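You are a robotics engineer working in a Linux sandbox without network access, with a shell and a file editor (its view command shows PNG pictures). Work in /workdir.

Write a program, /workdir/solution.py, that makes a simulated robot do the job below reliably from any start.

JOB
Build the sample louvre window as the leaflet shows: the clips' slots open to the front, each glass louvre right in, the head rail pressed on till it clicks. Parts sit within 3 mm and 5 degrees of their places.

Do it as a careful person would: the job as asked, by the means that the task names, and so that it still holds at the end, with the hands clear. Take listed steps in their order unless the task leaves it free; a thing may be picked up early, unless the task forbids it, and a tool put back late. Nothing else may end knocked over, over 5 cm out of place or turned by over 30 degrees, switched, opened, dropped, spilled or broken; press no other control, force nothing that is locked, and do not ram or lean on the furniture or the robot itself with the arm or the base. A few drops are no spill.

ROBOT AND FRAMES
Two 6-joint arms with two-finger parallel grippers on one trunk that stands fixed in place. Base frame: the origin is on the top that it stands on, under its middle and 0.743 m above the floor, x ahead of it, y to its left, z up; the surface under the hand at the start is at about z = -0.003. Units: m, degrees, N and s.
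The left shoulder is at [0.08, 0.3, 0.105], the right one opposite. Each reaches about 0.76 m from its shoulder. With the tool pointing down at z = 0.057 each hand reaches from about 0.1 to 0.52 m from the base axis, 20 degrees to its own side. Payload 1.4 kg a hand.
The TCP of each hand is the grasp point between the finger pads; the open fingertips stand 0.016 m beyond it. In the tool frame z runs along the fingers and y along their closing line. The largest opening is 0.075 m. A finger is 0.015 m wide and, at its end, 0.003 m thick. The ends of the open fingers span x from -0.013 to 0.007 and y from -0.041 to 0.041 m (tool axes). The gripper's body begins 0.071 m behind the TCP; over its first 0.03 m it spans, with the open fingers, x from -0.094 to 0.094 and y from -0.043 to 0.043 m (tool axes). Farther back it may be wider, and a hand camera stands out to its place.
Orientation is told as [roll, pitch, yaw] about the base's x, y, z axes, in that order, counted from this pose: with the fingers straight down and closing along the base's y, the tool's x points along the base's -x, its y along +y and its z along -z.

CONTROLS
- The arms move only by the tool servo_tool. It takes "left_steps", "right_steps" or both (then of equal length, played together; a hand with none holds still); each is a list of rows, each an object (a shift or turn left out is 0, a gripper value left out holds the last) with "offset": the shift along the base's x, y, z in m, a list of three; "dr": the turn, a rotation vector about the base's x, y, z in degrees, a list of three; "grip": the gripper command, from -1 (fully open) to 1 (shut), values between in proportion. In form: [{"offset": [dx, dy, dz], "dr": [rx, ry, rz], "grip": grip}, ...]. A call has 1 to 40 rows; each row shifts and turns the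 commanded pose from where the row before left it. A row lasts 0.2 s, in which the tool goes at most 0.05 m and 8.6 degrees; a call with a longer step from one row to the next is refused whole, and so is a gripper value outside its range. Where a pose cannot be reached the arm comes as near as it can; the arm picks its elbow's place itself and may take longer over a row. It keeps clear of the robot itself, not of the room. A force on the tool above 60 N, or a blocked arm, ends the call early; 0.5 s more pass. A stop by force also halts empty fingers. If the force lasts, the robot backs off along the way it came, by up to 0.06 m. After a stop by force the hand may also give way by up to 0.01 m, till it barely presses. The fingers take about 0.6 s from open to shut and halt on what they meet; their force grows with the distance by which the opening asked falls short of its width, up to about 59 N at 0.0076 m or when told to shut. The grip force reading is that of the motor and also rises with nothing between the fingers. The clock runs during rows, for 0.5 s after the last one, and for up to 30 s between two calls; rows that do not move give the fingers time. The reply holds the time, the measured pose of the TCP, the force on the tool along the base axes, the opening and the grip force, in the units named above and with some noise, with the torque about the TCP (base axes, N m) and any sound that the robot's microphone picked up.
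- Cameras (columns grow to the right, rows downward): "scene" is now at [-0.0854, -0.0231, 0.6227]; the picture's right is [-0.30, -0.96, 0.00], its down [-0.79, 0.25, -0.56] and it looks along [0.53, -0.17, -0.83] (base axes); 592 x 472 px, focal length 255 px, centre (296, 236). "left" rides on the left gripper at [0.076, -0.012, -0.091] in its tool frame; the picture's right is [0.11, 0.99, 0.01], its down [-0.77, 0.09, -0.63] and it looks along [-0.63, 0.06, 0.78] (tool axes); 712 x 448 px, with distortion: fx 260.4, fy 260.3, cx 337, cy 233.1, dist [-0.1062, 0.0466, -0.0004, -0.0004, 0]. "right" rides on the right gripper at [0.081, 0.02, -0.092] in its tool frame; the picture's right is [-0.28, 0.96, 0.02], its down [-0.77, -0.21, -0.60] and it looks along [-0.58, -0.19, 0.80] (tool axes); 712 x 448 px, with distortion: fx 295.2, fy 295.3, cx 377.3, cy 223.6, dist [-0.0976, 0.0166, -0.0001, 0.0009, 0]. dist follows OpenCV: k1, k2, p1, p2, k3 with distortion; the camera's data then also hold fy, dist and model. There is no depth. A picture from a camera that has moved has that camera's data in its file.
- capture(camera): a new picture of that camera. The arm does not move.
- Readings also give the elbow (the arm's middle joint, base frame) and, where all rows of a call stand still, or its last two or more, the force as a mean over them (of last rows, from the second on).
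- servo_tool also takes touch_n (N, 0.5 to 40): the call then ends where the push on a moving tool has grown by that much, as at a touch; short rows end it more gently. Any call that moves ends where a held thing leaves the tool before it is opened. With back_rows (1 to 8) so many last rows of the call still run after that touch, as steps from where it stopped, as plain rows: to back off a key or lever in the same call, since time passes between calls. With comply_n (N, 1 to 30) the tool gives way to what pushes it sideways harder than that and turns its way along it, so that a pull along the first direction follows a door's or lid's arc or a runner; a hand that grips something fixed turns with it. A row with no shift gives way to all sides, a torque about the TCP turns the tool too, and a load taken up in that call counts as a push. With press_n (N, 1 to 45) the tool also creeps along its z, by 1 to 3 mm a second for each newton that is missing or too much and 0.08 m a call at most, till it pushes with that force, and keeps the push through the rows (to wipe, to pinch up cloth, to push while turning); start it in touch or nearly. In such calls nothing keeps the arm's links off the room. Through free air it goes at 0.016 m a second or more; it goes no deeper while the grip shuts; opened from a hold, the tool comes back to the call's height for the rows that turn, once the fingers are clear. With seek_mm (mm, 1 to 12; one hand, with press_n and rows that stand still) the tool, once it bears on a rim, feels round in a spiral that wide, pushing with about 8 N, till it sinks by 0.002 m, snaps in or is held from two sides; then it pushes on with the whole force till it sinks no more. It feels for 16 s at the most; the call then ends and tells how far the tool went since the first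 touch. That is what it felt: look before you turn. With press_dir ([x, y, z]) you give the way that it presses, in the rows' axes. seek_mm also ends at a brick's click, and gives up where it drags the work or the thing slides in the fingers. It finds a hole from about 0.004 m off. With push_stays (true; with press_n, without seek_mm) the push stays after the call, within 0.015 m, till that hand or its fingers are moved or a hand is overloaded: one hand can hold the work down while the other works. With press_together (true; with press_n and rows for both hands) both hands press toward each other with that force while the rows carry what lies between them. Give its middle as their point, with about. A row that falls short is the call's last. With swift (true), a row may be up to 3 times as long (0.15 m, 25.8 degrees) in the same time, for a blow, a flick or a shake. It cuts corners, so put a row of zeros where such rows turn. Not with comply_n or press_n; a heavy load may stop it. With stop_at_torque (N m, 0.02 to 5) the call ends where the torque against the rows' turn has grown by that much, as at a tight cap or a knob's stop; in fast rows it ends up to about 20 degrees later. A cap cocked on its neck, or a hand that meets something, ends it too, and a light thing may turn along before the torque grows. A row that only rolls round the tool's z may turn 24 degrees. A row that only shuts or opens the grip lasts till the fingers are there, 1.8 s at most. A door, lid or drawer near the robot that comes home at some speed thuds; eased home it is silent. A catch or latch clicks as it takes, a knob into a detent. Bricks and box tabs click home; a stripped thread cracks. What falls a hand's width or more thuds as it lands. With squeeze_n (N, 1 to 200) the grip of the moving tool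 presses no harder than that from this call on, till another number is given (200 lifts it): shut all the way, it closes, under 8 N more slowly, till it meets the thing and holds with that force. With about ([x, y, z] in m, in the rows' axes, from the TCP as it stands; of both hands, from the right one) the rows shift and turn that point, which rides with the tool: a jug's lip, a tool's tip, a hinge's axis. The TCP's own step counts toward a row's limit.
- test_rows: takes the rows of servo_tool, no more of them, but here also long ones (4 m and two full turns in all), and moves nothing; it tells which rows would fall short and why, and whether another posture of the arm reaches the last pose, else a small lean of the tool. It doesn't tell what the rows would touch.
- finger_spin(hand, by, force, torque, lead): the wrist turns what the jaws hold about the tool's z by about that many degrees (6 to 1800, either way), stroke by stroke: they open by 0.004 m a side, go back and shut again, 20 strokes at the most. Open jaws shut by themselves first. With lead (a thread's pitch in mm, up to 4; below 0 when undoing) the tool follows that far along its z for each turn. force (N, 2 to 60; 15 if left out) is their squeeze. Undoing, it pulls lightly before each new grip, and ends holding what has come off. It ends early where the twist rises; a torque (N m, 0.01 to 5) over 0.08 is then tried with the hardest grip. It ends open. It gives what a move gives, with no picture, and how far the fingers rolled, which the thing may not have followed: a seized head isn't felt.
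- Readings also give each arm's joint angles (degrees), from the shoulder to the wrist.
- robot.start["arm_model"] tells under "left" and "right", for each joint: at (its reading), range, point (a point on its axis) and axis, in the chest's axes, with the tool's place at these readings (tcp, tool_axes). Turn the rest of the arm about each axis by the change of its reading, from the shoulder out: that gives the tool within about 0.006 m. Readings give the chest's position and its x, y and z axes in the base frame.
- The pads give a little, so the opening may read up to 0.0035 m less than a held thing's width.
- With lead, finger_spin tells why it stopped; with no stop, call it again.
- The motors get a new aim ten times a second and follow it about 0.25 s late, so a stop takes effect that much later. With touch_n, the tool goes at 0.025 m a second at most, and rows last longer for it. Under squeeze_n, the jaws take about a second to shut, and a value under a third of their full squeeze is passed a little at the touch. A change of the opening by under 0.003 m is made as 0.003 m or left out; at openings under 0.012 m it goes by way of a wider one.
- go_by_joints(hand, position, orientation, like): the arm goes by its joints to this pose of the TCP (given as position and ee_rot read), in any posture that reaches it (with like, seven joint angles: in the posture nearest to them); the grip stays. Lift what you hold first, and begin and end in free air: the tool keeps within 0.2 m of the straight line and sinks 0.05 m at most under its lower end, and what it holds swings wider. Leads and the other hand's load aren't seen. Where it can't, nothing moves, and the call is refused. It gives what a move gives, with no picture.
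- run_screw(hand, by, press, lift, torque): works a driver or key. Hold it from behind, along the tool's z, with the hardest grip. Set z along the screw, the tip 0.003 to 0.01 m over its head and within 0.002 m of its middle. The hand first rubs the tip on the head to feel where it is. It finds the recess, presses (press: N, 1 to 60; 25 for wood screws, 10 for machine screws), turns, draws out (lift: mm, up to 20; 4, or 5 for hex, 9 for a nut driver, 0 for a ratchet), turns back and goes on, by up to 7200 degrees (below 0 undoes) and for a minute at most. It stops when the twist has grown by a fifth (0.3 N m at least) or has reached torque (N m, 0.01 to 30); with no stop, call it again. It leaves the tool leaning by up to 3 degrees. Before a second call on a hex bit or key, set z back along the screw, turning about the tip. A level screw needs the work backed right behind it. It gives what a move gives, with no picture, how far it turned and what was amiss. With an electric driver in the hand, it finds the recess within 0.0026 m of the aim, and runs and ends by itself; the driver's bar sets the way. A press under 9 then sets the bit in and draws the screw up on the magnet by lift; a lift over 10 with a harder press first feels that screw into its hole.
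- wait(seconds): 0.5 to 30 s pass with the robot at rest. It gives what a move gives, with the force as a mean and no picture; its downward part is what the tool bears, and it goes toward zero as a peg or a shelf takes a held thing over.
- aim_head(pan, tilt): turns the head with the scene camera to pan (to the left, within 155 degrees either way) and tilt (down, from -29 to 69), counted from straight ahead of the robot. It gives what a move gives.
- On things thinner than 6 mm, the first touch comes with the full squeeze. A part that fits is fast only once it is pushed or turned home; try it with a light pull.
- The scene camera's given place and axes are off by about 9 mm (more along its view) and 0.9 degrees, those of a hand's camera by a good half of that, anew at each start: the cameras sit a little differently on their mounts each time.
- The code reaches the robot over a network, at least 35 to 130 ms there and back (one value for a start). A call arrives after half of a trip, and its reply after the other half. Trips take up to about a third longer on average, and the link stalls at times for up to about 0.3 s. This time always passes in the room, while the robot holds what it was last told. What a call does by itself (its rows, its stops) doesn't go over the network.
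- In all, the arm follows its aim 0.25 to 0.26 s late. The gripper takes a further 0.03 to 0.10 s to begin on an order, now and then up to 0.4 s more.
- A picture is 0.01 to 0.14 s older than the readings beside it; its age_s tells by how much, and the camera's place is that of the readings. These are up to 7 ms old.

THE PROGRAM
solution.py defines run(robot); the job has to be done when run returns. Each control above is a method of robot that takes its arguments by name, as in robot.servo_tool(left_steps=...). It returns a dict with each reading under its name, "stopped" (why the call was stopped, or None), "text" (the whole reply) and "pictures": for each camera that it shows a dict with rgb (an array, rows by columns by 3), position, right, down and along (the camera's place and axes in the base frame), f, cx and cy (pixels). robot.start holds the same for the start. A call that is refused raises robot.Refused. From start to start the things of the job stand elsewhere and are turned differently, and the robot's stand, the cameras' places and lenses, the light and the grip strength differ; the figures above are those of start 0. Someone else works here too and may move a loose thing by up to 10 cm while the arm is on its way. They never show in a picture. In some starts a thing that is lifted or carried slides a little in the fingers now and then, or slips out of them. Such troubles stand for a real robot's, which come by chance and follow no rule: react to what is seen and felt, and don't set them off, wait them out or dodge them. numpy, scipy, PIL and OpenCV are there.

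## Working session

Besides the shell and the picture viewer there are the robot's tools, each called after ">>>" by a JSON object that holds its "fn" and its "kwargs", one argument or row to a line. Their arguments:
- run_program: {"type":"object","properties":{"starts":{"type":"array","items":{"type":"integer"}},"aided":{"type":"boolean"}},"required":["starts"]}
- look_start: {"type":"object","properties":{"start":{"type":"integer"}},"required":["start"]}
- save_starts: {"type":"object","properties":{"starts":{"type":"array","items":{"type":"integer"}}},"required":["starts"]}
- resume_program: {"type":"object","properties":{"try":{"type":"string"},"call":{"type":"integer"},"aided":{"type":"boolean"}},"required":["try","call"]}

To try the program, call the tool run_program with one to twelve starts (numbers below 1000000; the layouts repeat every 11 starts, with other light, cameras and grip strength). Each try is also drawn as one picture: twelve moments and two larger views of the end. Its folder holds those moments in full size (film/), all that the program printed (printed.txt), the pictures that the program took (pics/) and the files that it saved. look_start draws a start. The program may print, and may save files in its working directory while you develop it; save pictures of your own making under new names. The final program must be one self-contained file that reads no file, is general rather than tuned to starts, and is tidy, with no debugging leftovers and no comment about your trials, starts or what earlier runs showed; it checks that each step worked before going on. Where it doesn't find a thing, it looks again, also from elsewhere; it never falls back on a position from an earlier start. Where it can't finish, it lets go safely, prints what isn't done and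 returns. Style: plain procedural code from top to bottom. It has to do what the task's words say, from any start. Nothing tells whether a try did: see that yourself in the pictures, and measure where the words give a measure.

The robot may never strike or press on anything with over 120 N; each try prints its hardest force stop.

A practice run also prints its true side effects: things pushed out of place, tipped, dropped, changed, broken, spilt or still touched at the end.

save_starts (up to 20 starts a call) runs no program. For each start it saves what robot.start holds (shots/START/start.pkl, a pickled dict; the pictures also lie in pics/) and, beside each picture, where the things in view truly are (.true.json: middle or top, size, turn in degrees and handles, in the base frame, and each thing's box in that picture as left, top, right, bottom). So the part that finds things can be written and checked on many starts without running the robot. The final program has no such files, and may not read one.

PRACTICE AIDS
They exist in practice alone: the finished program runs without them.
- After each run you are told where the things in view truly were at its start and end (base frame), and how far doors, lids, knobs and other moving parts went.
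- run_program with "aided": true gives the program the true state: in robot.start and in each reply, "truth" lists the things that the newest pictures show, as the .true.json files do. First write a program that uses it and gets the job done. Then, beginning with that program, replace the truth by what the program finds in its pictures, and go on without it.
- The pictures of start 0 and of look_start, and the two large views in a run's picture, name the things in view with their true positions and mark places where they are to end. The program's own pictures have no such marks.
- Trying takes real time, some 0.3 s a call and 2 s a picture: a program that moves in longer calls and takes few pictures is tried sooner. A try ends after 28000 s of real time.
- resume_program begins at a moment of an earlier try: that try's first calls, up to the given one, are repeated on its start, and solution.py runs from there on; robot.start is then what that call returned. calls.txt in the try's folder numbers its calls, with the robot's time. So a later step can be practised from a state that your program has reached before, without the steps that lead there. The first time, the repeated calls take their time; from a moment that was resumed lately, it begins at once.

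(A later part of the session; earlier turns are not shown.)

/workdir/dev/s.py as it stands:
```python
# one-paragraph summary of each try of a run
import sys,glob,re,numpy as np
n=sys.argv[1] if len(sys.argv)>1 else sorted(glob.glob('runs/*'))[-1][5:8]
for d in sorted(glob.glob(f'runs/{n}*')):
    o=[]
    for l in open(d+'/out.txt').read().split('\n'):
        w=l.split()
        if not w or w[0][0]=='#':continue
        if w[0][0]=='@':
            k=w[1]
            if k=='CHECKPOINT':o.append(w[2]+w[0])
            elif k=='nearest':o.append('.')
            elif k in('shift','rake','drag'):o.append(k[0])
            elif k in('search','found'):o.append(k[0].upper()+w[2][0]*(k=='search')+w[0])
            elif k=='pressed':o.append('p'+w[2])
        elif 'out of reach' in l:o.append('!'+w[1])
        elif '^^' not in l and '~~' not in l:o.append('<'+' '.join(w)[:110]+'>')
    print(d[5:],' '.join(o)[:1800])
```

```bash
cd /workdir && ls runs/060_start74/pics/*.png | sed 's/.*\///; s/.png//' | tr '\n' ' ' | tail -c 1500; cat dev/mont.py; cat dev/rp.py
```

```text
 220_left 233_left 237_right 241_right 244_right 249_right 252_right 256_right 260_left 261_right 262_left 264_right 265_left 268_right 269_left 278_left 282_left 286_left 290_right 291_left 292_right 294_left 295_right 299_left 300_right 302_left 303_right 308_right 312_right 316_right 318_right 323_right 327_right 331_right 334_left 335_right 336_left 338_right 339_left 345_right 346_left 357_left 361_right 368_right 370_right 375_right 378_right 383_right 387_left 388_right 389_left 393_right 394_left 400_right 401_left 409_left 414_left 420_left 423_right 424_left 425_right 428_left 429_right 434_left 435_right 437_left 438_right 442_right 447_right 451_right 454_right 459_right 462_right 467_right 470_left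 471_right 472_left 474_right 475_left 480_right 481_left 486_left 490_right 494_right 496_right 501_right 505_right 510_right 513_left 514_right 515_left 517_right 518_left 522_right 523_left 528_left 532_left 537_left 540_right 541_left 542_right 545_left 546_right 552_left 553_right 555_left 556_right 560_right 565_right 571_left 572_right 574_right 576_right 579_right 580_left 581_right 584_right 586_right 588_right 590_right 593_right 599_left 600_right 603_right 605_right 607_right 609_right 612_scene 614_right 616_right 618_right 620_right 622_right 624_right 626_right 628_right 630_right 633_right 635_right 637_right 639_left 641_right 643_right 645_right 648_right 650_left 653_right 655_right 657_right 659_right 661_right 663_right 665_right 667_right 669_left import sys,cv2,numpy as np
# usage: mont.py out cols scale rot180 files...
out,cols,sc,rot=sys.argv[1],int(sys.argv[2]),float(sys.argv[3]),int(sys.argv[4])
ims=[]
for f in sys.argv[5:]:
    i=cv2.imread(f)
    if rot and 'scene' not in f:i=i[::-1,::-1].copy()
    i=cv2.resize(i,None,fx=sc,fy=sc,interpolation=cv2.INTER_CUBIC if sc>1 else cv2.INTER_AREA)
    cv2.putText(i,f.split('/')[-1][:-4],(3,12),0,.4,(0,255,255),1)
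    ims.append(i)
H=max(i.shape[0] for i in ims);W=max(i.shape[1] for i in ims)
rows=-(-len(ims)//cols);M=np.zeros((rows*H,cols*W,3),np.uint8)
for k,i in enumerate(ims):M[k//cols*H:k//cols*H+i.shape[0],k%cols*W:k%cols*W+i.shape[1]]=i
cv2.imwrite(out,M)
# replay(run, ck): continue a run offline from a checkpoint, with that run's own code (own=True) or the present one
exec(open('/workdir/dev/env.py').read())
sys.path.insert(0,'/workdir/dev');import lg
class Re:
    fake=1;Refused=KeyError
    def __init__(s,run,n):s.all=lg.load(run);s.P=lg.pics(run);s.log=s.all[:n+1];s.start=s.all[0][2]
    def __getattr__(s,name):
        def f(**k):
            i=len(s.log)
            if i>=len(s.all) or i>s.until:raise End
            n,kk,r=s.all[i];assert n==name and kk.get('camera')==k.get('camera') and ('left_steps' in k)==('left_steps' in kk),(i,n,name);s.log.append(s.all[i])
            return {'pictures':{k['camera']:dict(r['pictures'][k['camera']],rgb=cv2.imread(s.P[i])[:,:,::-1].copy())}} if n=='capture' else r
        return f
def replay(run,ck,until=9999,own=True):
    import re
    if own:exec(open(f'runs/{run}/solution.py').read().split('# ---- dev wrapper')[0],globals());_KINDS.update({k.name:k for k in(FRAME,CLIP,LEFT_CLIP,RIGHT_CLIP,LOUVRE,RAIL,STAND,FULL_STAND,LEAFLET)})
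    n=int(re.search(rf'@(\d+) CHECKPOINT {ck}\n',open(f'runs/{run}/out.txt').read())[1]) if ck else 0
    R=Re(run,n);R.until=until
    restore(R,f'runs/{run}/ck_{ck}.pkl') if ck else begin(R)
def goto(i):
    "follow the log's readings up to call i and take that picture"
    R=W.robot
    while len(R.log)<i:
        n,k,r=R.all[len(R.log)];R.log.append(0)
        if n!='capture':
            for a in W.arms:moved(a,read_tool(r,a.name));a.width=r[a.name+'_width']*1e3
    return take(getattr(W,R.all[i][1]['camera'],None))
def resumed(run,ck,until=9999,own=True):
    "replay a resumed run; ck = path of the checkpoint it began from"
    if own:exec(open(f'runs/{run}/solution.py').read().split('# ---- dev wrapper')[0],globals());_KINDS.update({k.name:k for k in(FRAME,CLIP,LEFT_CLIP,RIGHT_CLIP,LOUVRE,RAIL,STAND,FULL_STAND,LEAFLET)})
    R=Re(run,0);R.until=until;restore(R,'runs/'+ck)
def show(calls,z=1):
    "draw the fit in observe() at these calls"
    ims={}
    def trace(shot,t,f,su):
        i=len(W.robot.log)-1
        if i in calls:
            im=ims.setdefault(i,draw(shot,z,[]))
            for u in outline(shot,f.pose,t.kind,in_view(shot,t,f.pose))[0]:cv2.circle(im,tuple(np.round((u+.5)*z-.5).astype(int).tolist()),1,(0,255,255),-1)
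    globals()['trace']=trace;return ims
```

```bash
cd /workdir && P=runs/060_start74/pics; python dev/mont.py dev/a.png 4 0.6 1 $P/{556,560,565,572,574,576,579}_right.png $P/580_left.png $P/{581,584,586,588,590,593}_right.png $P/599_left.png $P/{600,603,605,607,609}_right.png; sed -n 495,548p runs/060_start74/calls.txt | tr '\n' ';'
```

```text
495 893.4 s capture;496 893.8 s capture;497 895.1 s servo_tool;498 896.0 s servo_tool;499 897.0 s servo_tool;500 905.6 s servo_tool;501 908.2 s servo_tool;502 908.2 s capture;503 908.6 s capture;504 911.9 s servo_tool;505 911.9 s capture;506 912.3 s capture;507 913.5 s servo_tool;508 914.5 s servo_tool;509 916.2 s servo_tool;510 916.3 s capture;511 920.5 s servo_tool;512 922.8 s servo_tool;513 929.0 s servo_tool;514 929.0 s capture;515 931.1 s servo_tool;516 931.9 s servo_tool;517 938.3 s servo_tool;518 939.1 s servo_tool;519 940.8 s servo_tool;520 940.9 s capture;521 941.1 s capture;522 946.2 s servo_tool;523 946.3 s capture;524 952.2 s servo_tool;525 952.3 s capture;526 967.5 s servo_tool;527 973.2 s servo_tool;528 973.3 s capture;529 973.6 s capture;530 973.8 s capture;531 981.2 s servo_tool;532 981.3 s capture;533 988.4 s servo_tool;534 988.4 s capture;535 993.1 s servo_tool;536 993.1 s capture;537 1001.2 s servo_tool;538 1001.3 s capture;539 1018.6 s servo_tool;540 1022.2 s servo_tool;541 1022.2 s capture;542 1024.4 s servo_tool;543 1025.2 s servo_tool;544 1029.2 s servo_tool;545 1029.9 s servo_tool;546 1031.7 s servo_tool;547 1031.8 s capture;548 1032.0 s capture;
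```

View /workdir/dev/a.png

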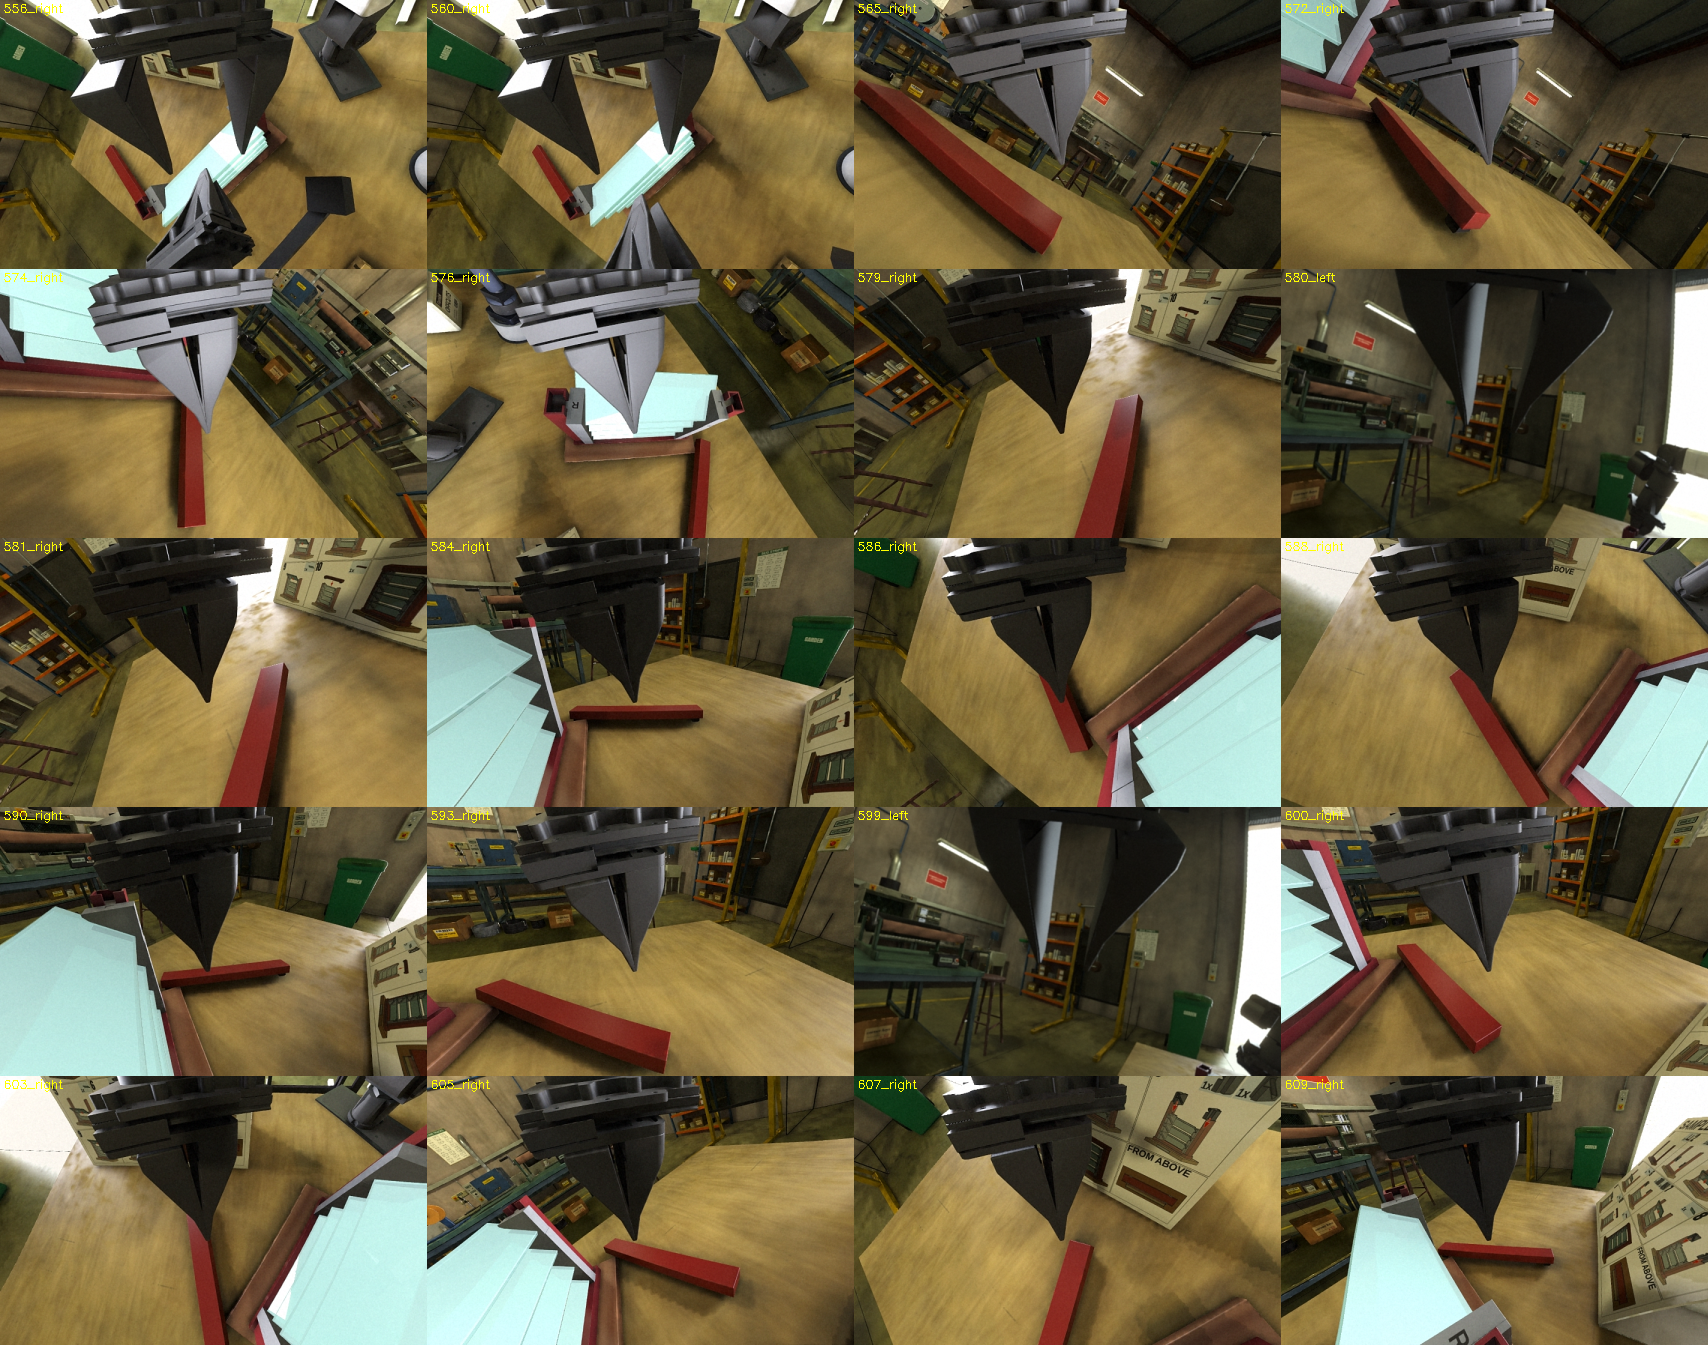

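```bash
cd /workdir && cat src/c.py; sh dev/mk.sh dev/t0.py; cat dev/t0.py
```

```text
# ------------------------------------------------------------------ seeing


def take(arm):
    """A picture from that hand (or, for None, the head), with its edges and colours."""
    name = arm.name if arm else "scene"
    picture = W.robot.capture(camera=name)["pictures"][name]
    lens = np.array([[picture["f"], 0, picture["cx"]],
                     [0, picture.get("fy", picture["f"]), picture["cy"]], [0, 0, 1]])
    rgb = np.ascontiguousarray(picture["rgb"], np.uint8)
    maps = cv2.initUndistortRectifyMap(lens, np.array(picture.get("dist", np.zeros(5))), None, lens,
                                       rgb.shape[1::-1], cv2.CV_32FC1)
    rgb = cv2.remap(rgb, *maps, cv2.INTER_CUBIC, borderMode=cv2.BORDER_REPLICATE)
    shot = SimpleNamespace(arm=arm, at=read_camera(picture), lens=lens, last=np.array(rgb.shape[1::-1]) - 1,
                           tone=cv2.GaussianBlur(np.sqrt(rgb + np.float32(8)), (0, 0), 0.6))
    if arm:
        moved(arm, shot.at @ inv(arm.mount))

    soft = cv2.GaussianBlur(shot.tone, (0, 0), 0.6)
    gx, gy = cv2.Sobel(soft, -1, 1, 0), cv2.Sobel(soft, -1, 0, 1)
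    angle = np.arctan2(2 * (gx * gy).sum(2), (gx * gx - gy * gy).sum(2)) / 2
    strength = np.sqrt((gx * gx + gy * gy).sum(2)) * 125
    faint = float(np.clip(1.6 * np.median(strength), 130, 260))
    edges = cv2.Canny(np.int16(strength * np.cos(angle)), np.int16(strength * np.sin(angle)),
                      faint, 1.7 * faint, L2gradient=True) > 0
    shot.faint = faint / 1000
    shot.to_edge = np.array([
        cv2.distanceTransform(np.uint8(~edges | (abs(np.sin(angle - a)) > 0.28)), cv2.DIST_L2, 3)
        for a in np.arange(12) * np.pi / 12])

    r, g, b = 2 * np.log(soft).transpose(2, 0, 1)
    hue = np.dstack([r - g, g - b])
    hue -= np.median(lookup(shot, hue, bare_table(shot)), 0)
    table = np.clip(2 - norm(hue * (10, 6), axis=2), 0, 1)
    grey = np.clip(np.minimum(0.45 - abs(r - b), 0.3 - abs(r - g + 0.03)) / 0.15, 0, 1)
    ink = cv2.morphologyEx(g, cv2.MORPH_BLACKHAT, np.ones((25, 25)))
    shot.ink = cv2.GaussianBlur(np.clip(ink / 0.4, 0, 1), (0, 0), 2.5)
    shot.colours = {"grey": (grey * (1 - table / 2), table)}
    for colour, level in (("red", np.clip(hue[..., 0] - 0.25, r - g - 0.6, r - g - 0.3) / 0.25),
                          ("cyan", ((g + b) / 2 - r + 0.02) / 0.1)):
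        shot.colours[colour] = np.clip(level, 0, 1), 1 - np.clip(level, 0, 1)
    return shot


def on_table(shot, step, height):
    """A grid of pixels, the points that they see at this height, and which of these are covered."""
    lens, at = camera(shot), grid(*(range(0, last + 1, step) for last in shot.last))
    rays = np.insert(at, 2, 1, 1) @ (lens[:3, :3] @ inv(shot.lens)).T
    points = lens[:3, 3] + rays * (lens[2, 3] - height) / np.maximum(-rays[:, 2:], 0.01)
    return at, points, covered(points, lens[:3, 3])


def bare_table(shot):
    """Pixels that should show the table between the robot and the work."""
    at, points, hidden = on_table(shot, 10, 0)
    bare = (abs(points[:, 0] - 320) < 300) & (abs(points @ (0.5, 1, 0)) < 230) & ~hidden
    return at[bare] if bare.any() else at


def camera(shot, x=None):
    x = W.x if x is None else x
    at, i = (tool(shot.arm, x) @ shot.arm.mount, shot.arm.bracket) if shot.arm else (shot.at, W.head)
    return at @ pose(x[..., i[:3]], x[..., i[3:]])


def relative(shot, thing, x):
    """Pose of a thing before the camera, as if it had its nominal size."""
    m = inv(camera(shot, x)) @ place(thing, x)
    m[..., :3, 3] /= np.exp(x[..., thing.size, None])
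    return m


def pixels(shot, points):
    return points[..., :2] / np.maximum(points[..., 2:], 1) * np.diag(shot.lens)[:2] + shot.lens[:2, 2]


def outline(shot, m, kind, which):
    """Pixels of a model's edge points, and the edges' normals there."""
    at = pixels(shot, apply(m, kind.points[which]))
    along = pixels(shot, apply(m, kind.points[which] + 0.1 * kind.directions[which])) - at
    return at, along[..., ::-1] * (1, -1) / (norm(along, axis=-1, keepdims=True) + 1e-9)


def lookup(shot, image, at, *layer):
    u, v = np.moveaxis(np.clip(at + 0.5, 0, shot.last).astype(int), -1, 0)
    return image[(*layer, v, u)]


def in_picture(shot, at):
    return ((at > 3) & (at < shot.last - 3)).all(-1)


def nearness(shot, at, normals, reach):
    """1 on an edge that runs the same way, falling to 0 at so many pixels from it."""
    layer = np.round(np.arctan2(normals[..., 1], normals[..., 0]) * 12 / np.pi).astype(int) % 12
    near = np.maximum(1 - lookup(shot, shot.to_edge, at, layer) / reach, 0)
    return np.where(in_picture(shot, at), near, 0.2)


def covered(points, eye, but=(), arms=None):
    """Which points lie behind the arms, the head's pole or things other than these."""
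    hidden = behind_balls(POLE[:-3, :3], POLE[:-3, 3] - 8, points, eye)
    for arm in W.arms if arms is None else arms:
        centres, radii = balls(arm, arm.q)
        hidden |= behind_balls(centres, radii + (0 if but and but[0].on is arm else 3), points, eye)
    for thing in W.things:
        if not among(thing, but):
            back, s = inv(place(thing)), size(thing)
            hidden |= behind_boxes(thing.kind.hull, apply(back, points) / s, apply(back, eye) / s)
    return hidden


def in_view(shot, thing, m):
    """Indices of the edge points that the picture should show, some 3 pixels apart."""
    kind, lens = thing.kind, camera(shot)
    at = pixels(shot, apply(m, kind.points))
    i = np.flatnonzero(in_picture(shot, at) & (apply(m, kind.points)[:, 2] > 25))
    i = i[~behind_boxes(kind.boxes, kind.points[i], inv(m)[:3, 3])]
    i = i[np.unique(np.c_[at[i] // 3, kind.directions[i]], axis=0, return_index=True)[1]]
    return i[~covered(apply(lens, apply(m, kind.points[i]) * size(thing)), lens[:3, 3], [thing])]


def edge_offsets(shot, at, normals, reach):
    """Offset and strength of the best edge along each normal, to a fraction of a pixel."""
    steps = np.arange(-reach - 1, reach + 1.1, 0.5)
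    across = at[:, None] + steps[:, None] * normals[:, None]
    profile = sum(cv2.remap(shot.tone, np.float32(across + side * normals[:, None, ::-1] * (1, -1)), None,
                            cv2.INTER_CUBIC, borderMode=cv2.BORDER_REPLICATE) for side in (-1.3, 0, 1.3)) / 3
    slope = norm(profile[:, 2:] - profile[:, :-2], axis=2)
    steps, a, b, c = steps[2:-2], slope[:, :-2], slope[:, 1:-1], slope[:, 2:]
    merit = ((b >= a) & (b > c) & (b > shot.faint)) * np.minimum(b, 0.8) * np.exp(-0.85 * (steps / reach) ** 2)
    best = np.arange(len(at)), merit.argmax(1)
    a, b, c = a[best], b[best], c[best]
    return steps[best[1]] + (a - c) / 4 / np.minimum(a - 2 * b + c, -1e-6), b * (merit[best] > 0)


def rough_fit(shot, kind, m, cov, which):
    """Searches the poses that the uncertainty allows for the one nearest to the edges."""
    which = W.random.permutation(which)[:200]
    at, normals = outline(shot, m, kind, which)
    root, tries = np.linalg.cholesky(cov), W.random.normal(size=(2000, 6))
    spread = np.median(norm(outline(shot, plus(m, tries[:30] @ root.T), kind, which)[0] - at, axis=2))
    if spread < 1.5:
        return m
    tries = tries[:int(200 * spread)]
    for reach in np.geomspace(np.clip(spread, 3, 12), 2, int(np.clip(spread, 5, 12))):
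        at = pixels(shot, apply(plus(m, tries @ root.T), kind.points[which]))
        merit = nearness(shot, at, normals, reach).mean(1) - 0.002 * (tries ** 2).sum(1)
        best = tries[np.argsort(-merit)[:30]]
        scatter = W.random.normal(size=(390, 30)) @ (best - best.mean(0)) / 10
        tries = np.r_[best[:5], np.tile(best, (13, 1)) + scatter]
    return plus(m, root @ best[0])


def fit(shot, thing, expected, cov):
    """Lays a thing's edges on the picture. None if too little of it is in view."""
    kind, which = thing.kind, in_view(shot, thing, expected)
    if len(which) < 25:
        return None
    m = rough_fit(shot, kind, expected, cov, which)
    which = in_view(shot, thing, m)
    if len(which) < 25:
        return None
    noise = (0.13 + (0.25 * shot.lens[0, 0] / norm(apply(m, kind.middle))) ** 2) * max(1, len(which) / 60) ** 0.75
    for reach in (3, 2, 2, 1.5):
        at, normals = outline(shot, m, kind, which)
        offsets, strength = edge_offsets(shot, at, normals, reach)
        nudged = pixels(shot, apply(plus(m, np.eye(6) / 100), kind.points[which]))
        slopes, step = ((nudged - at) * normals).sum(2) * 100, np.zeros(6)
        for _ in range(4):
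            miss = offsets - step @ slopes
            weights = np.minimum(strength / 0.6, 1) ** 2 / (1 + (miss * 4 / reach) ** 2) / noise
            information = slopes * weights @ slopes.T
            step = np.linalg.solve(information + inv(cov),
                                   slopes @ (weights * offsets) - inv(cov) @ minus(m, expected))
        m = plus(m, step)
    miss = offsets - step @ slopes
    hits = (strength > 0) * np.exp(-(miss / 0.7) ** 2)
    ends = hits[kind.directions[which, 0] == 0]  # the long edges alone would also match a shifted thing
    return SimpleNamespace(pose=m, information=information, pull=slopes @ (weights * miss), count=len(which),
                           match=min(hits.mean(), 0.1 + 1.2 * ends.mean() if len(ends) > 9 else 1))


def linearised(shot, thing, x):
    m = relative(shot, thing, x)
    return m, minus(relative(shot, thing, x + np.eye(len(x)) / 1000), m).T * 1000


MODEL_ERROR = np.diag(np.square([0.15, 0.15, 0.3, 0.1, 0.1, 0.1]))


def expect(shot, thing):
    """A thing's pose before the camera, its uncertainty, and how it hangs on the unknowns."""
    expected, slopes = linearised(shot, thing, W.x)
    return expected, slopes @ W.cov @ slopes.T + 4 * MODEL_ERROR, slopes


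def observe(shot, thing, sigmas=None):
    """Corrects the estimate by one thing in a picture, allowing for a move of that size.

    True if the thing is there, False if it isn't, None if its place is out of view.
    """
    expected, cov, slopes = expect(shot, thing)
    found = fit(shot, thing, expected, cov)
    if found is None:
        return None
    if sigmas is not None:
        shifts = slopes[:, thing.index] * sigmas
        other = fit(shot, thing, expected, cov + shifts @ shifts.T)
        found = other if other and other.match > found.match + 0.1 else found
    surprise = minus(found.pose, expected)
    surprise = surprise @ inv(cov) @ surprise
    trace(shot, thing, found, surprise)  # dev
    tracked = surprise <= 15 and sigmas is not None and thing is not W.frame
    if found.match < (0.38 if tracked else 0.45) or (surprise > 25 and sigmas is None):
        return False
    if surprise > 15 and sigmas is not None:
        doubt(thing, sigmas)

    soften = inv(np.eye(6) + found.information @ MODEL_ERROR)
    information, x = soften @ found.information, W.x
    for _ in range(3):
        m, slopes = linearised(shot, thing, x)
        gain = W.cov @ slopes.T @ inv(np.eye(6) + information @ slopes @ W.cov @ slopes.T)
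        x = W.x + gain @ (soften @ found.pull + information @ (minus(found.pose, m) + slopes @ (x - W.x)))
    cov = W.cov - gain @ information @ slopes @ W.cov
    W.x, W.cov = x, (cov + cov.T) / 2
    return True


def resting(kind, spots, yaws, face=np.eye(4), scale=None):
    """Poses of a thing that lies on the table, turned onto that face."""
    low = apply(face, kind.points)[:, 2].min() * (scale or size())
    return place(None) @ spin(Z, yaws, np.insert(np.asarray(spots, float), 2, -low, -1)) @ face


def tint(shot, kind, face, scale, tries):
    """How well the colours on and round a thing fit, for each try (x, y, yaw)."""
    m = inv(camera(shot)) @ spin(Z, tries[:, 2], tries * (1, 1, 0))
    core = apply(resting(kind, (0, 0), 0, face, scale), kind.core * scale)
    on, beside = (lookup(shot, colour, pixels(shot, apply(m, points))).mean(1)
                  for colour, points in zip(shot.colours[kind.colour], (core, kind.halo * scale)))
    return on * (0.3 + 0.7 * beside)


def likeness(shot, kind, face, scale, tries, reach):
    """How well edges and colours fit, for each try (x, y, yaw)."""
    m = inv(camera(shot)) @ resting(kind, tries[:, :2], tries[:, 2], face, scale)
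    m[:, :3, 3] /= scale
    which = np.linspace(0, len(kind.points) - 1, 150).astype(int)
    eyes = inv(m)[:, :3, 3]
    _, first, group = np.unique(np.round(eyes / norm(eyes, axis=1)[:, None] * 5) @ (1, 11, 121),
                                return_index=True, return_inverse=True)
    shown = np.array([~behind_boxes(kind.boxes, kind.points[which], eye) for eye in eyes[first]])[group]
    edges = (nearness(shot, *outline(shot, m, kind, which), reach) * shown).sum(1) / (shown.sum(1) + 1)
    return edges * np.sqrt(tint(shot, kind, face, scale, tries))


def find(shot, kind, face=np.eye(4), most=2, spot=0 * X, reach=np.inf):
    """The likeliest poses of things of this kind on the free table round a spot, with their likeness."""
    scale, lens = size(), camera(shot)
    step, turn, period = kind.spacing
    height = apply(resting(kind, (0, 0), 0, face, scale), kind.core[0] * scale)[2]
    points = grid(range(0, 860, step), range(-800, 360, step), height)
    at = pixels(shot, apply(inv(lens), points))
    points = points[in_picture(shot, at) & (lookup(shot, shot.colours[kind.colour][0], at) > 0.4)]
    points = points[(norm(points - spot, axis=1) < reach) & (box_distance(PLATES, points) > 8)]
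    points = points[room(points, 0) > 8]
    points = points[~covered(points, lens[:3, 3])]
    if not len(points):
        return []
    yaws = np.arange(0, period, turn)
    tries = points[:, None] - apply(spin(Z, yaws) @ face, kind.core[0] * scale)
    tries[..., 2] = yaws
    tries, results, what = tries.reshape(-1, 3), [], (shot, kind, face, scale)
    merit = np.concatenate([tint(*what, part) for part in np.array_split(tries, 10)])
    tries = tries[np.argsort(-merit)[:3000 * most]]
    merit = np.concatenate([likeness(*what, part, 4) for part in np.array_split(tries, most)])
    while len(tries) and len(results) < most:
        best = tries[merit.argmax()]
        far = norm(tries[:, :2] - best[:2], axis=1) > 34
        tries, merit = tries[far], merit[far]
        for width in (1, 0.5, 0.25):
            near = best + np.r_[[(0, 0, 0)], W.random.normal(size=(150, 3)) * (step, step, turn) * width]
            rates = likeness(*what, near, 2.5)
            best = near[rates.argmax()]
        results.append((rates.max(), resting(kind, best[:2], best[2], face, scale)))
    return sorted(results, key=lambda result: -result[0])
```

>>> {"fn": "run_program", "kwargs": {
  "starts": [73,74]
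}}

```text
start 73: the program ran to its end; ended at 1278 s after 710 calls; force stops 0; side effects: none; picture: runs/061_start73/film.png
truly, at the start (base frame, m): louvre frame middle [0.442, -0.13, 0.108], turned -134.0 degrees; left blade clip middle [0.526, -0.267, 0.021], turned 68.0 degrees; right blade clip middle [0.267, -0.16, 0.021], turned 174.0 degrees; glass louvre middle [0.308, 0.221, 0.046], turned 141.0 degrees; left blade clip middle [0.657, -0.392, 0.021], turned 129.0 degrees; right blade clip middle [0.548, -0.378, 0.021], turned -124.0 degrees; glass louvre middle [0.282, 0.189, 0.046], turned 141.0 degrees; left blade clip middle [0.348, -0.082, 0.021], turned -56.0 degrees; right blade clip middle [0.598, -0.311, 0.021], turned -42.0 degrees; glass louvre middle [0.256, 0.158, 0.046], turned 141.0 degrees; left blade clip middle [0.265, 0.017, 0.021], turned -48.0 degrees; right blade clip middle [0.174, -0.023, 0.021], turned 135.0 degrees; glass louvre middle [0.231, 0.126, 0.046], turned 141.0 degrees; head rail middle [0.71, -0.16, 0.013], turned 177.0 degrees; blade stand middle [0.269, 0.174, 0.014], turned 141.0 degrees; leaflet middle [0.415, -0.509, 0.128], turned 133.0 degrees
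truly, at the end (base frame, m): louvre frame middle [0.334, -0.164, 0.108], turned -143.0 degrees; left blade clip middle [0.423, -0.098, 0.184], turned -142.0 degrees; right blade clip middle [0.246, -0.231, 0.055], turned -143.0 degrees; glass louvre middle [0.325, -0.152, 0.19], turned 37.0 degrees; left blade clip middle [0.424, -0.098, 0.055], turned -143.0 degrees; right blade clip middle [0.246, -0.231, 0.141], turned -143.0 degrees; glass louvre middle [0.325, -0.152, 0.147], turned 37.0 degrees; left blade clip middle [0.423, -0.098, 0.141], turned -143.0 degrees; right blade clip middle [0.246, -0.231, 0.184], turned -144.0 degrees; glass louvre middle [0.325, -0.151, 0.104], turned 37.0 degrees; left blade clip middle [0.423, -0.098, 0.098], turned -143.0 degrees; right blade clip middle [0.246, -0.231, 0.098], turned -143.0 degrees; glass louvre middle [0.325, -0.151, 0.061], turned -143.0 degrees; head rail middle [0.71, -0.16, 0.013], turned 177.0 degrees; blade stand middle [0.269, 0.173, 0.014], turned 141.0 degrees; leaflet middle [0.415, -0.509, 0.128], turned 133.0 degrees

start 74: the program ran to its end; ended at 1048 s after 580 calls; force stops 0; side effects: none; picture: runs/061_start74/film.png
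truly, at the start (base frame, m): louvre frame middle [0.423, -0.032, 0.093], turned -107.0 degrees; left blade clip middle [0.493, -0.299, 0.016], turned 116.0 degrees; right blade clip middle [0.112, -0.078, 0.016], turned 112.0 degrees; glass louvre middle [0.257, 0.225, 0.038], turned 126.0 degrees; left blade clip middle [0.336, 0.094, 0.016], turned -19.0 degrees; right blade clip middle [0.575, -0.398, 0.016], turned -39.0 degrees; glass louvre middle [0.228, 0.204, 0.038], turned 126.0 degrees; left blade clip middle [0.129, 0.109, 0.016], turned -28.0 degrees; right blade clip middle [0.176, -0.123, 0.016], turned -159.0 degrees; glass louvre middle [0.198, 0.183, 0.038], turned 126.0 degrees; left blade clip middle [0.612, -0.275, 0.016], turned 152.0 degrees; right blade clip middle [0.523, -0.243, 0.016], turned -29.0 degrees; glass louvre middle [0.169, 0.162, 0.038], turned 126.0 degrees; head rail middle [0.712, -0.199, 0.009], turned 121.0 degrees; blade stand middle [0.213, 0.194, 0.009], turned 126.0 degrees; leaflet middle [0.449, -0.53, 0.122], turned 142.0 degrees
truly, at the end (base frame, m): louvre frame middle [0.372, -0.14, 0.093], turned -151.0 degrees; left blade clip middle [0.458, -0.092, 0.122], turned -151.0 degrees; right blade clip middle [0.287, -0.188, 0.084], turned -151.0 degrees; glass louvre middle [0.366, -0.127, 0.052], turned -151.0 degrees; left blade clip middle [0.458, -0.092, 0.16], turned -150.0 degrees; right blade clip middle [0.287, -0.188, 0.16], turned -151.0 degrees; glass louvre middle [0.366, -0.127, 0.089], turned -151.0 degrees; left blade clip middle [0.458, -0.092, 0.084], turned -151.0 degrees; right blade clip middle [0.287, -0.188, 0.046], turned -151.0 degrees; glass louvre middle [0.366, -0.127, 0.127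], turned -151.0 degrees; left blade clip middle [0.458, -0.092, 0.046], turned -151.0 degrees; right blade clip middle [0.287, -0.188, 0.122], turned -152.0 degrees; glass louvre middle [0.366, -0.127, 0.165], turned -151.0 degrees; head rail middle [0.372, -0.14, 0.192], turned -151.0 degrees; blade stand middle [0.213, 0.194, 0.009], turned 126.0 degrees; leaflet middle [0.447, -0.532, 0.122], turned 143.0 degrees
```

```bash
cd /workdir && cat runs/061_start73/printed.txt | tail -20; python dev/s.py 061; grep -v "^ *[a-z]* *obs" runs/061_start73/out.txt | tail -40 | cut -c1-220
```

```text
061_start73 survey@40 s Sl@43 F@52 s d Sf@78 F@85 frame@85 . L0@117 . <!! 142 ['thud']> R0@145 . G0@173 s . . . . L1@248 s . R1@292 . G1@320 s . . . . <Trying again: the left clip does not go in> Sf@389 F@392 . L2@429 s . R2@472 . G2@502 s . . . . L3@582 s . R3@628 . G3@660 d d d d d d <Trying again: the frame can't be turned toward the hands> Sf@662 F@669 d d d d d d <Trying again: the frame can't be turned toward the hands> Sf@673 F@680 d d d d d d <Trying again: the frame can't be turned toward the hands> Sf@684 F@695 d d d d d d <Trying again: the frame can't be turned toward the hands> Sf@699 F@706 d d d d d d <The window is not finished: the frame can't be turned toward the hands. Parts found but not fitted: ['head rai> <cpu 139 real 1759 calls 711>
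061_start74 survey@44 d frame@56 . L0@88 . R0@117 . G0@146 s . L1@197 s . R1@241 . G1@269 s . L2@317 s . R2@360 . G2@390 s . L3@432 s Sr@435 F@441 s . R3@482 . G3@511 r Sh@520 F@524 . p12 <!! 571 ['snap']> p44 <The window is built.> <cpu 97 real 1461 calls 581>
  @693 cands [0.66]
   #693 l frame80 m0.56 n438 s2
  @695 cands [0.74]
   #695 l frame80 m0.60 n529 s2
  @695 found [ 339.39 -161.79  111.47] [   0.01   -0.03 -142.72]
  @697 way [ 312.86 -129.45] -142.71633575683438 -146.00000000000003 0
  @697 drag 0
  @697 way [ 312.86 -129.45] -142.71633575683438 -146.00000000000003 0
  @697 drag 0
  @697 way [ 312.86 -129.45] -142.71633575683438 -146.00000000000003 0
  @697 drag 0
  @697 way [ 312.86 -129.45] -142.71633575683438 -146.00000000000003 0
  @697 drag 0
  @697 way [ 312.86 -129.45] -142.71633575683438 -146.00000000000003 0
  @697 drag 0
  @697 way [ 312.86 -129.45] -142.71633575683438 -146.00000000000003 0
  @697 drag 0
Trying again: the frame can't be turned toward the hands
  @699 search frame [ 339.39 -161.79  111.47]
  @700 cands []
  @701 cands []
  @704 cands [0.92]
   #704 s frame80 m0.76 n258 s3
  @706 cands [0.71]
   #706 l frame80 m0.57 n583 s8
  @706 found [ 342.2  -165.33  111.5 ] [  -0.03    0.02 -143.38]
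  @708 way [ 312.86 -129.45] -143.383522822127 -146.00000000000003 0
  @708 drag 0
  @708 way [ 312.86 -129.45] -143.383522822127 -146.00000000000003 0
  @708 drag 0
  @708 way [ 312.86 -129.45] -143.383522822127 -146.00000000000003 0
  @708 drag 0
  @708 way [ 312.86 -129.45] -143.383522822127 -146.00000000000003 0
  @708 drag 0
  @708 way [ 312.86 -129.45] -143.383522822127 -146.00000000000003 0
  @708 drag 0
  @708 way [ 312.86 -129.45] -143.383522822127 -146.00000000000003 0
  @708 drag 0
The window is not finished: the frame can't be turned toward the hands. Parts found but not fitted: ['head rail'].
cpu 139 real 1759 calls 711
```

View /workdir/runs/061_start73/film.png

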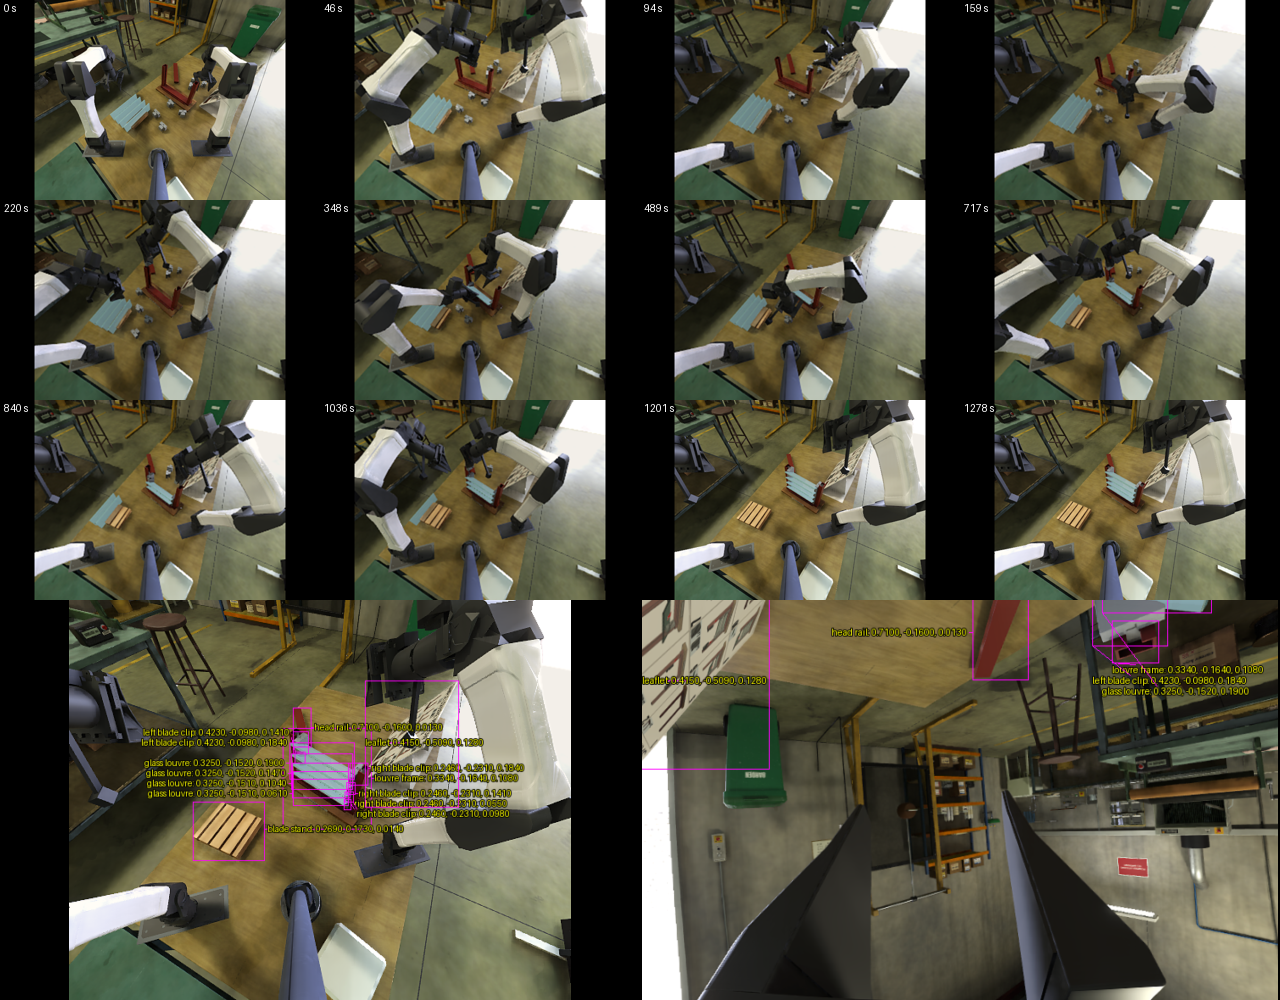

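```bash
cd /workdir && awk '/CHECKPOINT R3/,/CHECKPOINT G3/' runs/061_start73/out.txt | cut -c1-200; echo ......; awk '/CHECKPOINT R1/,/CHECKPOINT G1/' runs/061_start73/out.txt | cut -c1-200; echo .....;  grep -n "proud louvre" runs/061_start73/out.txt
```

```text
  @628 CHECKPOINT R3
   #631 l louvre153 m0.89 n91 s0
  @633 picked louvre 6.1000000000000005 [-0.17  0.28  1.88  0.   -0.22  0.06]
   #635 l louvre153 m0.84 n94 s1
  @635 grip [ 0.23  0.29 -2.84 -0.21 -0.7   0.04]
   #638 l frame80 m0.54 n274 s4
   #638 l louvre153 m0.72 n92 s54
   #639 r frame80 m0.43 n63 s0
   #641 l frame80 m0.52 n267 s1
   #641 l louvre153 m0.72 n92 s0
   #642 r frame80 m0.44 n63 s0
  @645 nearest [-0.56 -0.54 -0.41 -0.17  0.18 -0.06]
   #648 l frame80 m0.58 n248 s3
   #648 l louvre153 m0.68 n93 s0
   #649 r frame80 m0.44 n64 s0
  @649 proud louvre [ 1.79  0.7  -6.05 -0.11  0.41 -0.4 ]
   #651 l frame80 m0.45 n183 s26
   #651 l louvre153 m0.69 n91 s0
   #652 r frame80 m0.38 n64 s0
  @652 proud louvre [-1.07  3.    0.64  0.25  0.38  0.2 ]
   #656 r frame80 m0.44 n68 s0
   #659 r frame80 m0.52 n266 s46
   #659 r louvre153 m0.88 n284 s2
  @659 seated louvre [ 0.12 -0.11 -0.45 -0.98 -0.07  0.  ]
  @660 CHECKPOINT G3
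......
  @292 CHECKPOINT R1
   #295 l louvre165 m0.90 n92 s0
  @297 picked louvre 6.1000000000000005 [ 1.32 -0.84  2.47 -0.2  -0.38 -0.14]
   #299 l louvre165 m0.75 n90 s6
  @299 grip [-1.89  0.84  0.32  0.45 -2.24  0.66]
   #303 l frame80 m0.56 n349 s1
   #303 l louvre165 m0.80 n93 s20
   #304 r frame80 m0.56 n669 s7
   #304 r louvre165 m0.88 n145 s3
   #306 l frame80 m0.60 n343 s0
   #306 l louvre165 m0.72 n92 s54
   #307 r frame80 m0.56 n571 s1
   #307 r louvre165 m0.53 n237 s3
  @308 nearest [ 0.14  0.47 -0.33  0.37 -0.2   0.07]
   #311 l frame80 m0.61 n342 s1
   #311 l louvre165 m0.71 n95 s0
   #312 r frame80 m0.59 n543 s0
   #312 r louvre165 m0.53 n276 s2
  @312 proud louvre [-0.28  1.38 -7.93 -0.35  0.08 -0.15]
   #314 l frame80 m0.56 n353 s4
   #314 l louvre165 m0.75 n94 s0
   #315 r frame80 m0.59 n532 s8
   #315 r louvre165 m0.61 n203 s2
  @315 proud louvre [-0.41  0.97 -0.89 -0.2  -0.21  0.06]
  @315 proud louvre [-0.41  0.97 -0.89 -0.2  -0.21  0.06]
   #319 r frame80 m0.56 n589 s2
   #319 r louvre165 m0.70 n278 s1
  @319 seated louvre [-0.23  0.11 -0.49 -0.07 -0.16  0.11]
  @320 CHECKPOINT G1
.....
220:  @165 proud louvre [ 1.94  0.77 -7.33 -0.06  0.28 -0.19]
225:  @168 proud louvre [-0.19  1.09 -0.55  0.23  0.04  0.03]
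226:  @168 proud louvre [-0.19  1.09 -0.55  0.23  0.04  0.03]
355:  @312 proud louvre [-0.28  1.38 -7.93 -0.35  0.08 -0.15]
360:  @315 proud louvre [-0.41  0.97 -0.89 -0.2  -0.21  0.06]
361:  @315 proud louvre [-0.41  0.97 -0.89 -0.2  -0.21  0.06]
517:  @491 proud louvre [-0.17  3.54 -9.95 -0.22  0.99  0.38]
521:  @494 proud louvre [-0.55  3.66 -2.73  0.37  0.15  0.36]
522:  @494 proud louvre [-0.55  3.66 -2.73  0.37  0.15  0.36]
649:  @649 proud louvre [ 1.79  0.7  -6.05 -0.11  0.41 -0.4 ]
653:  @652 proud louvre [-1.07  3.    0.64  0.25  0.38  0.2 ]
```

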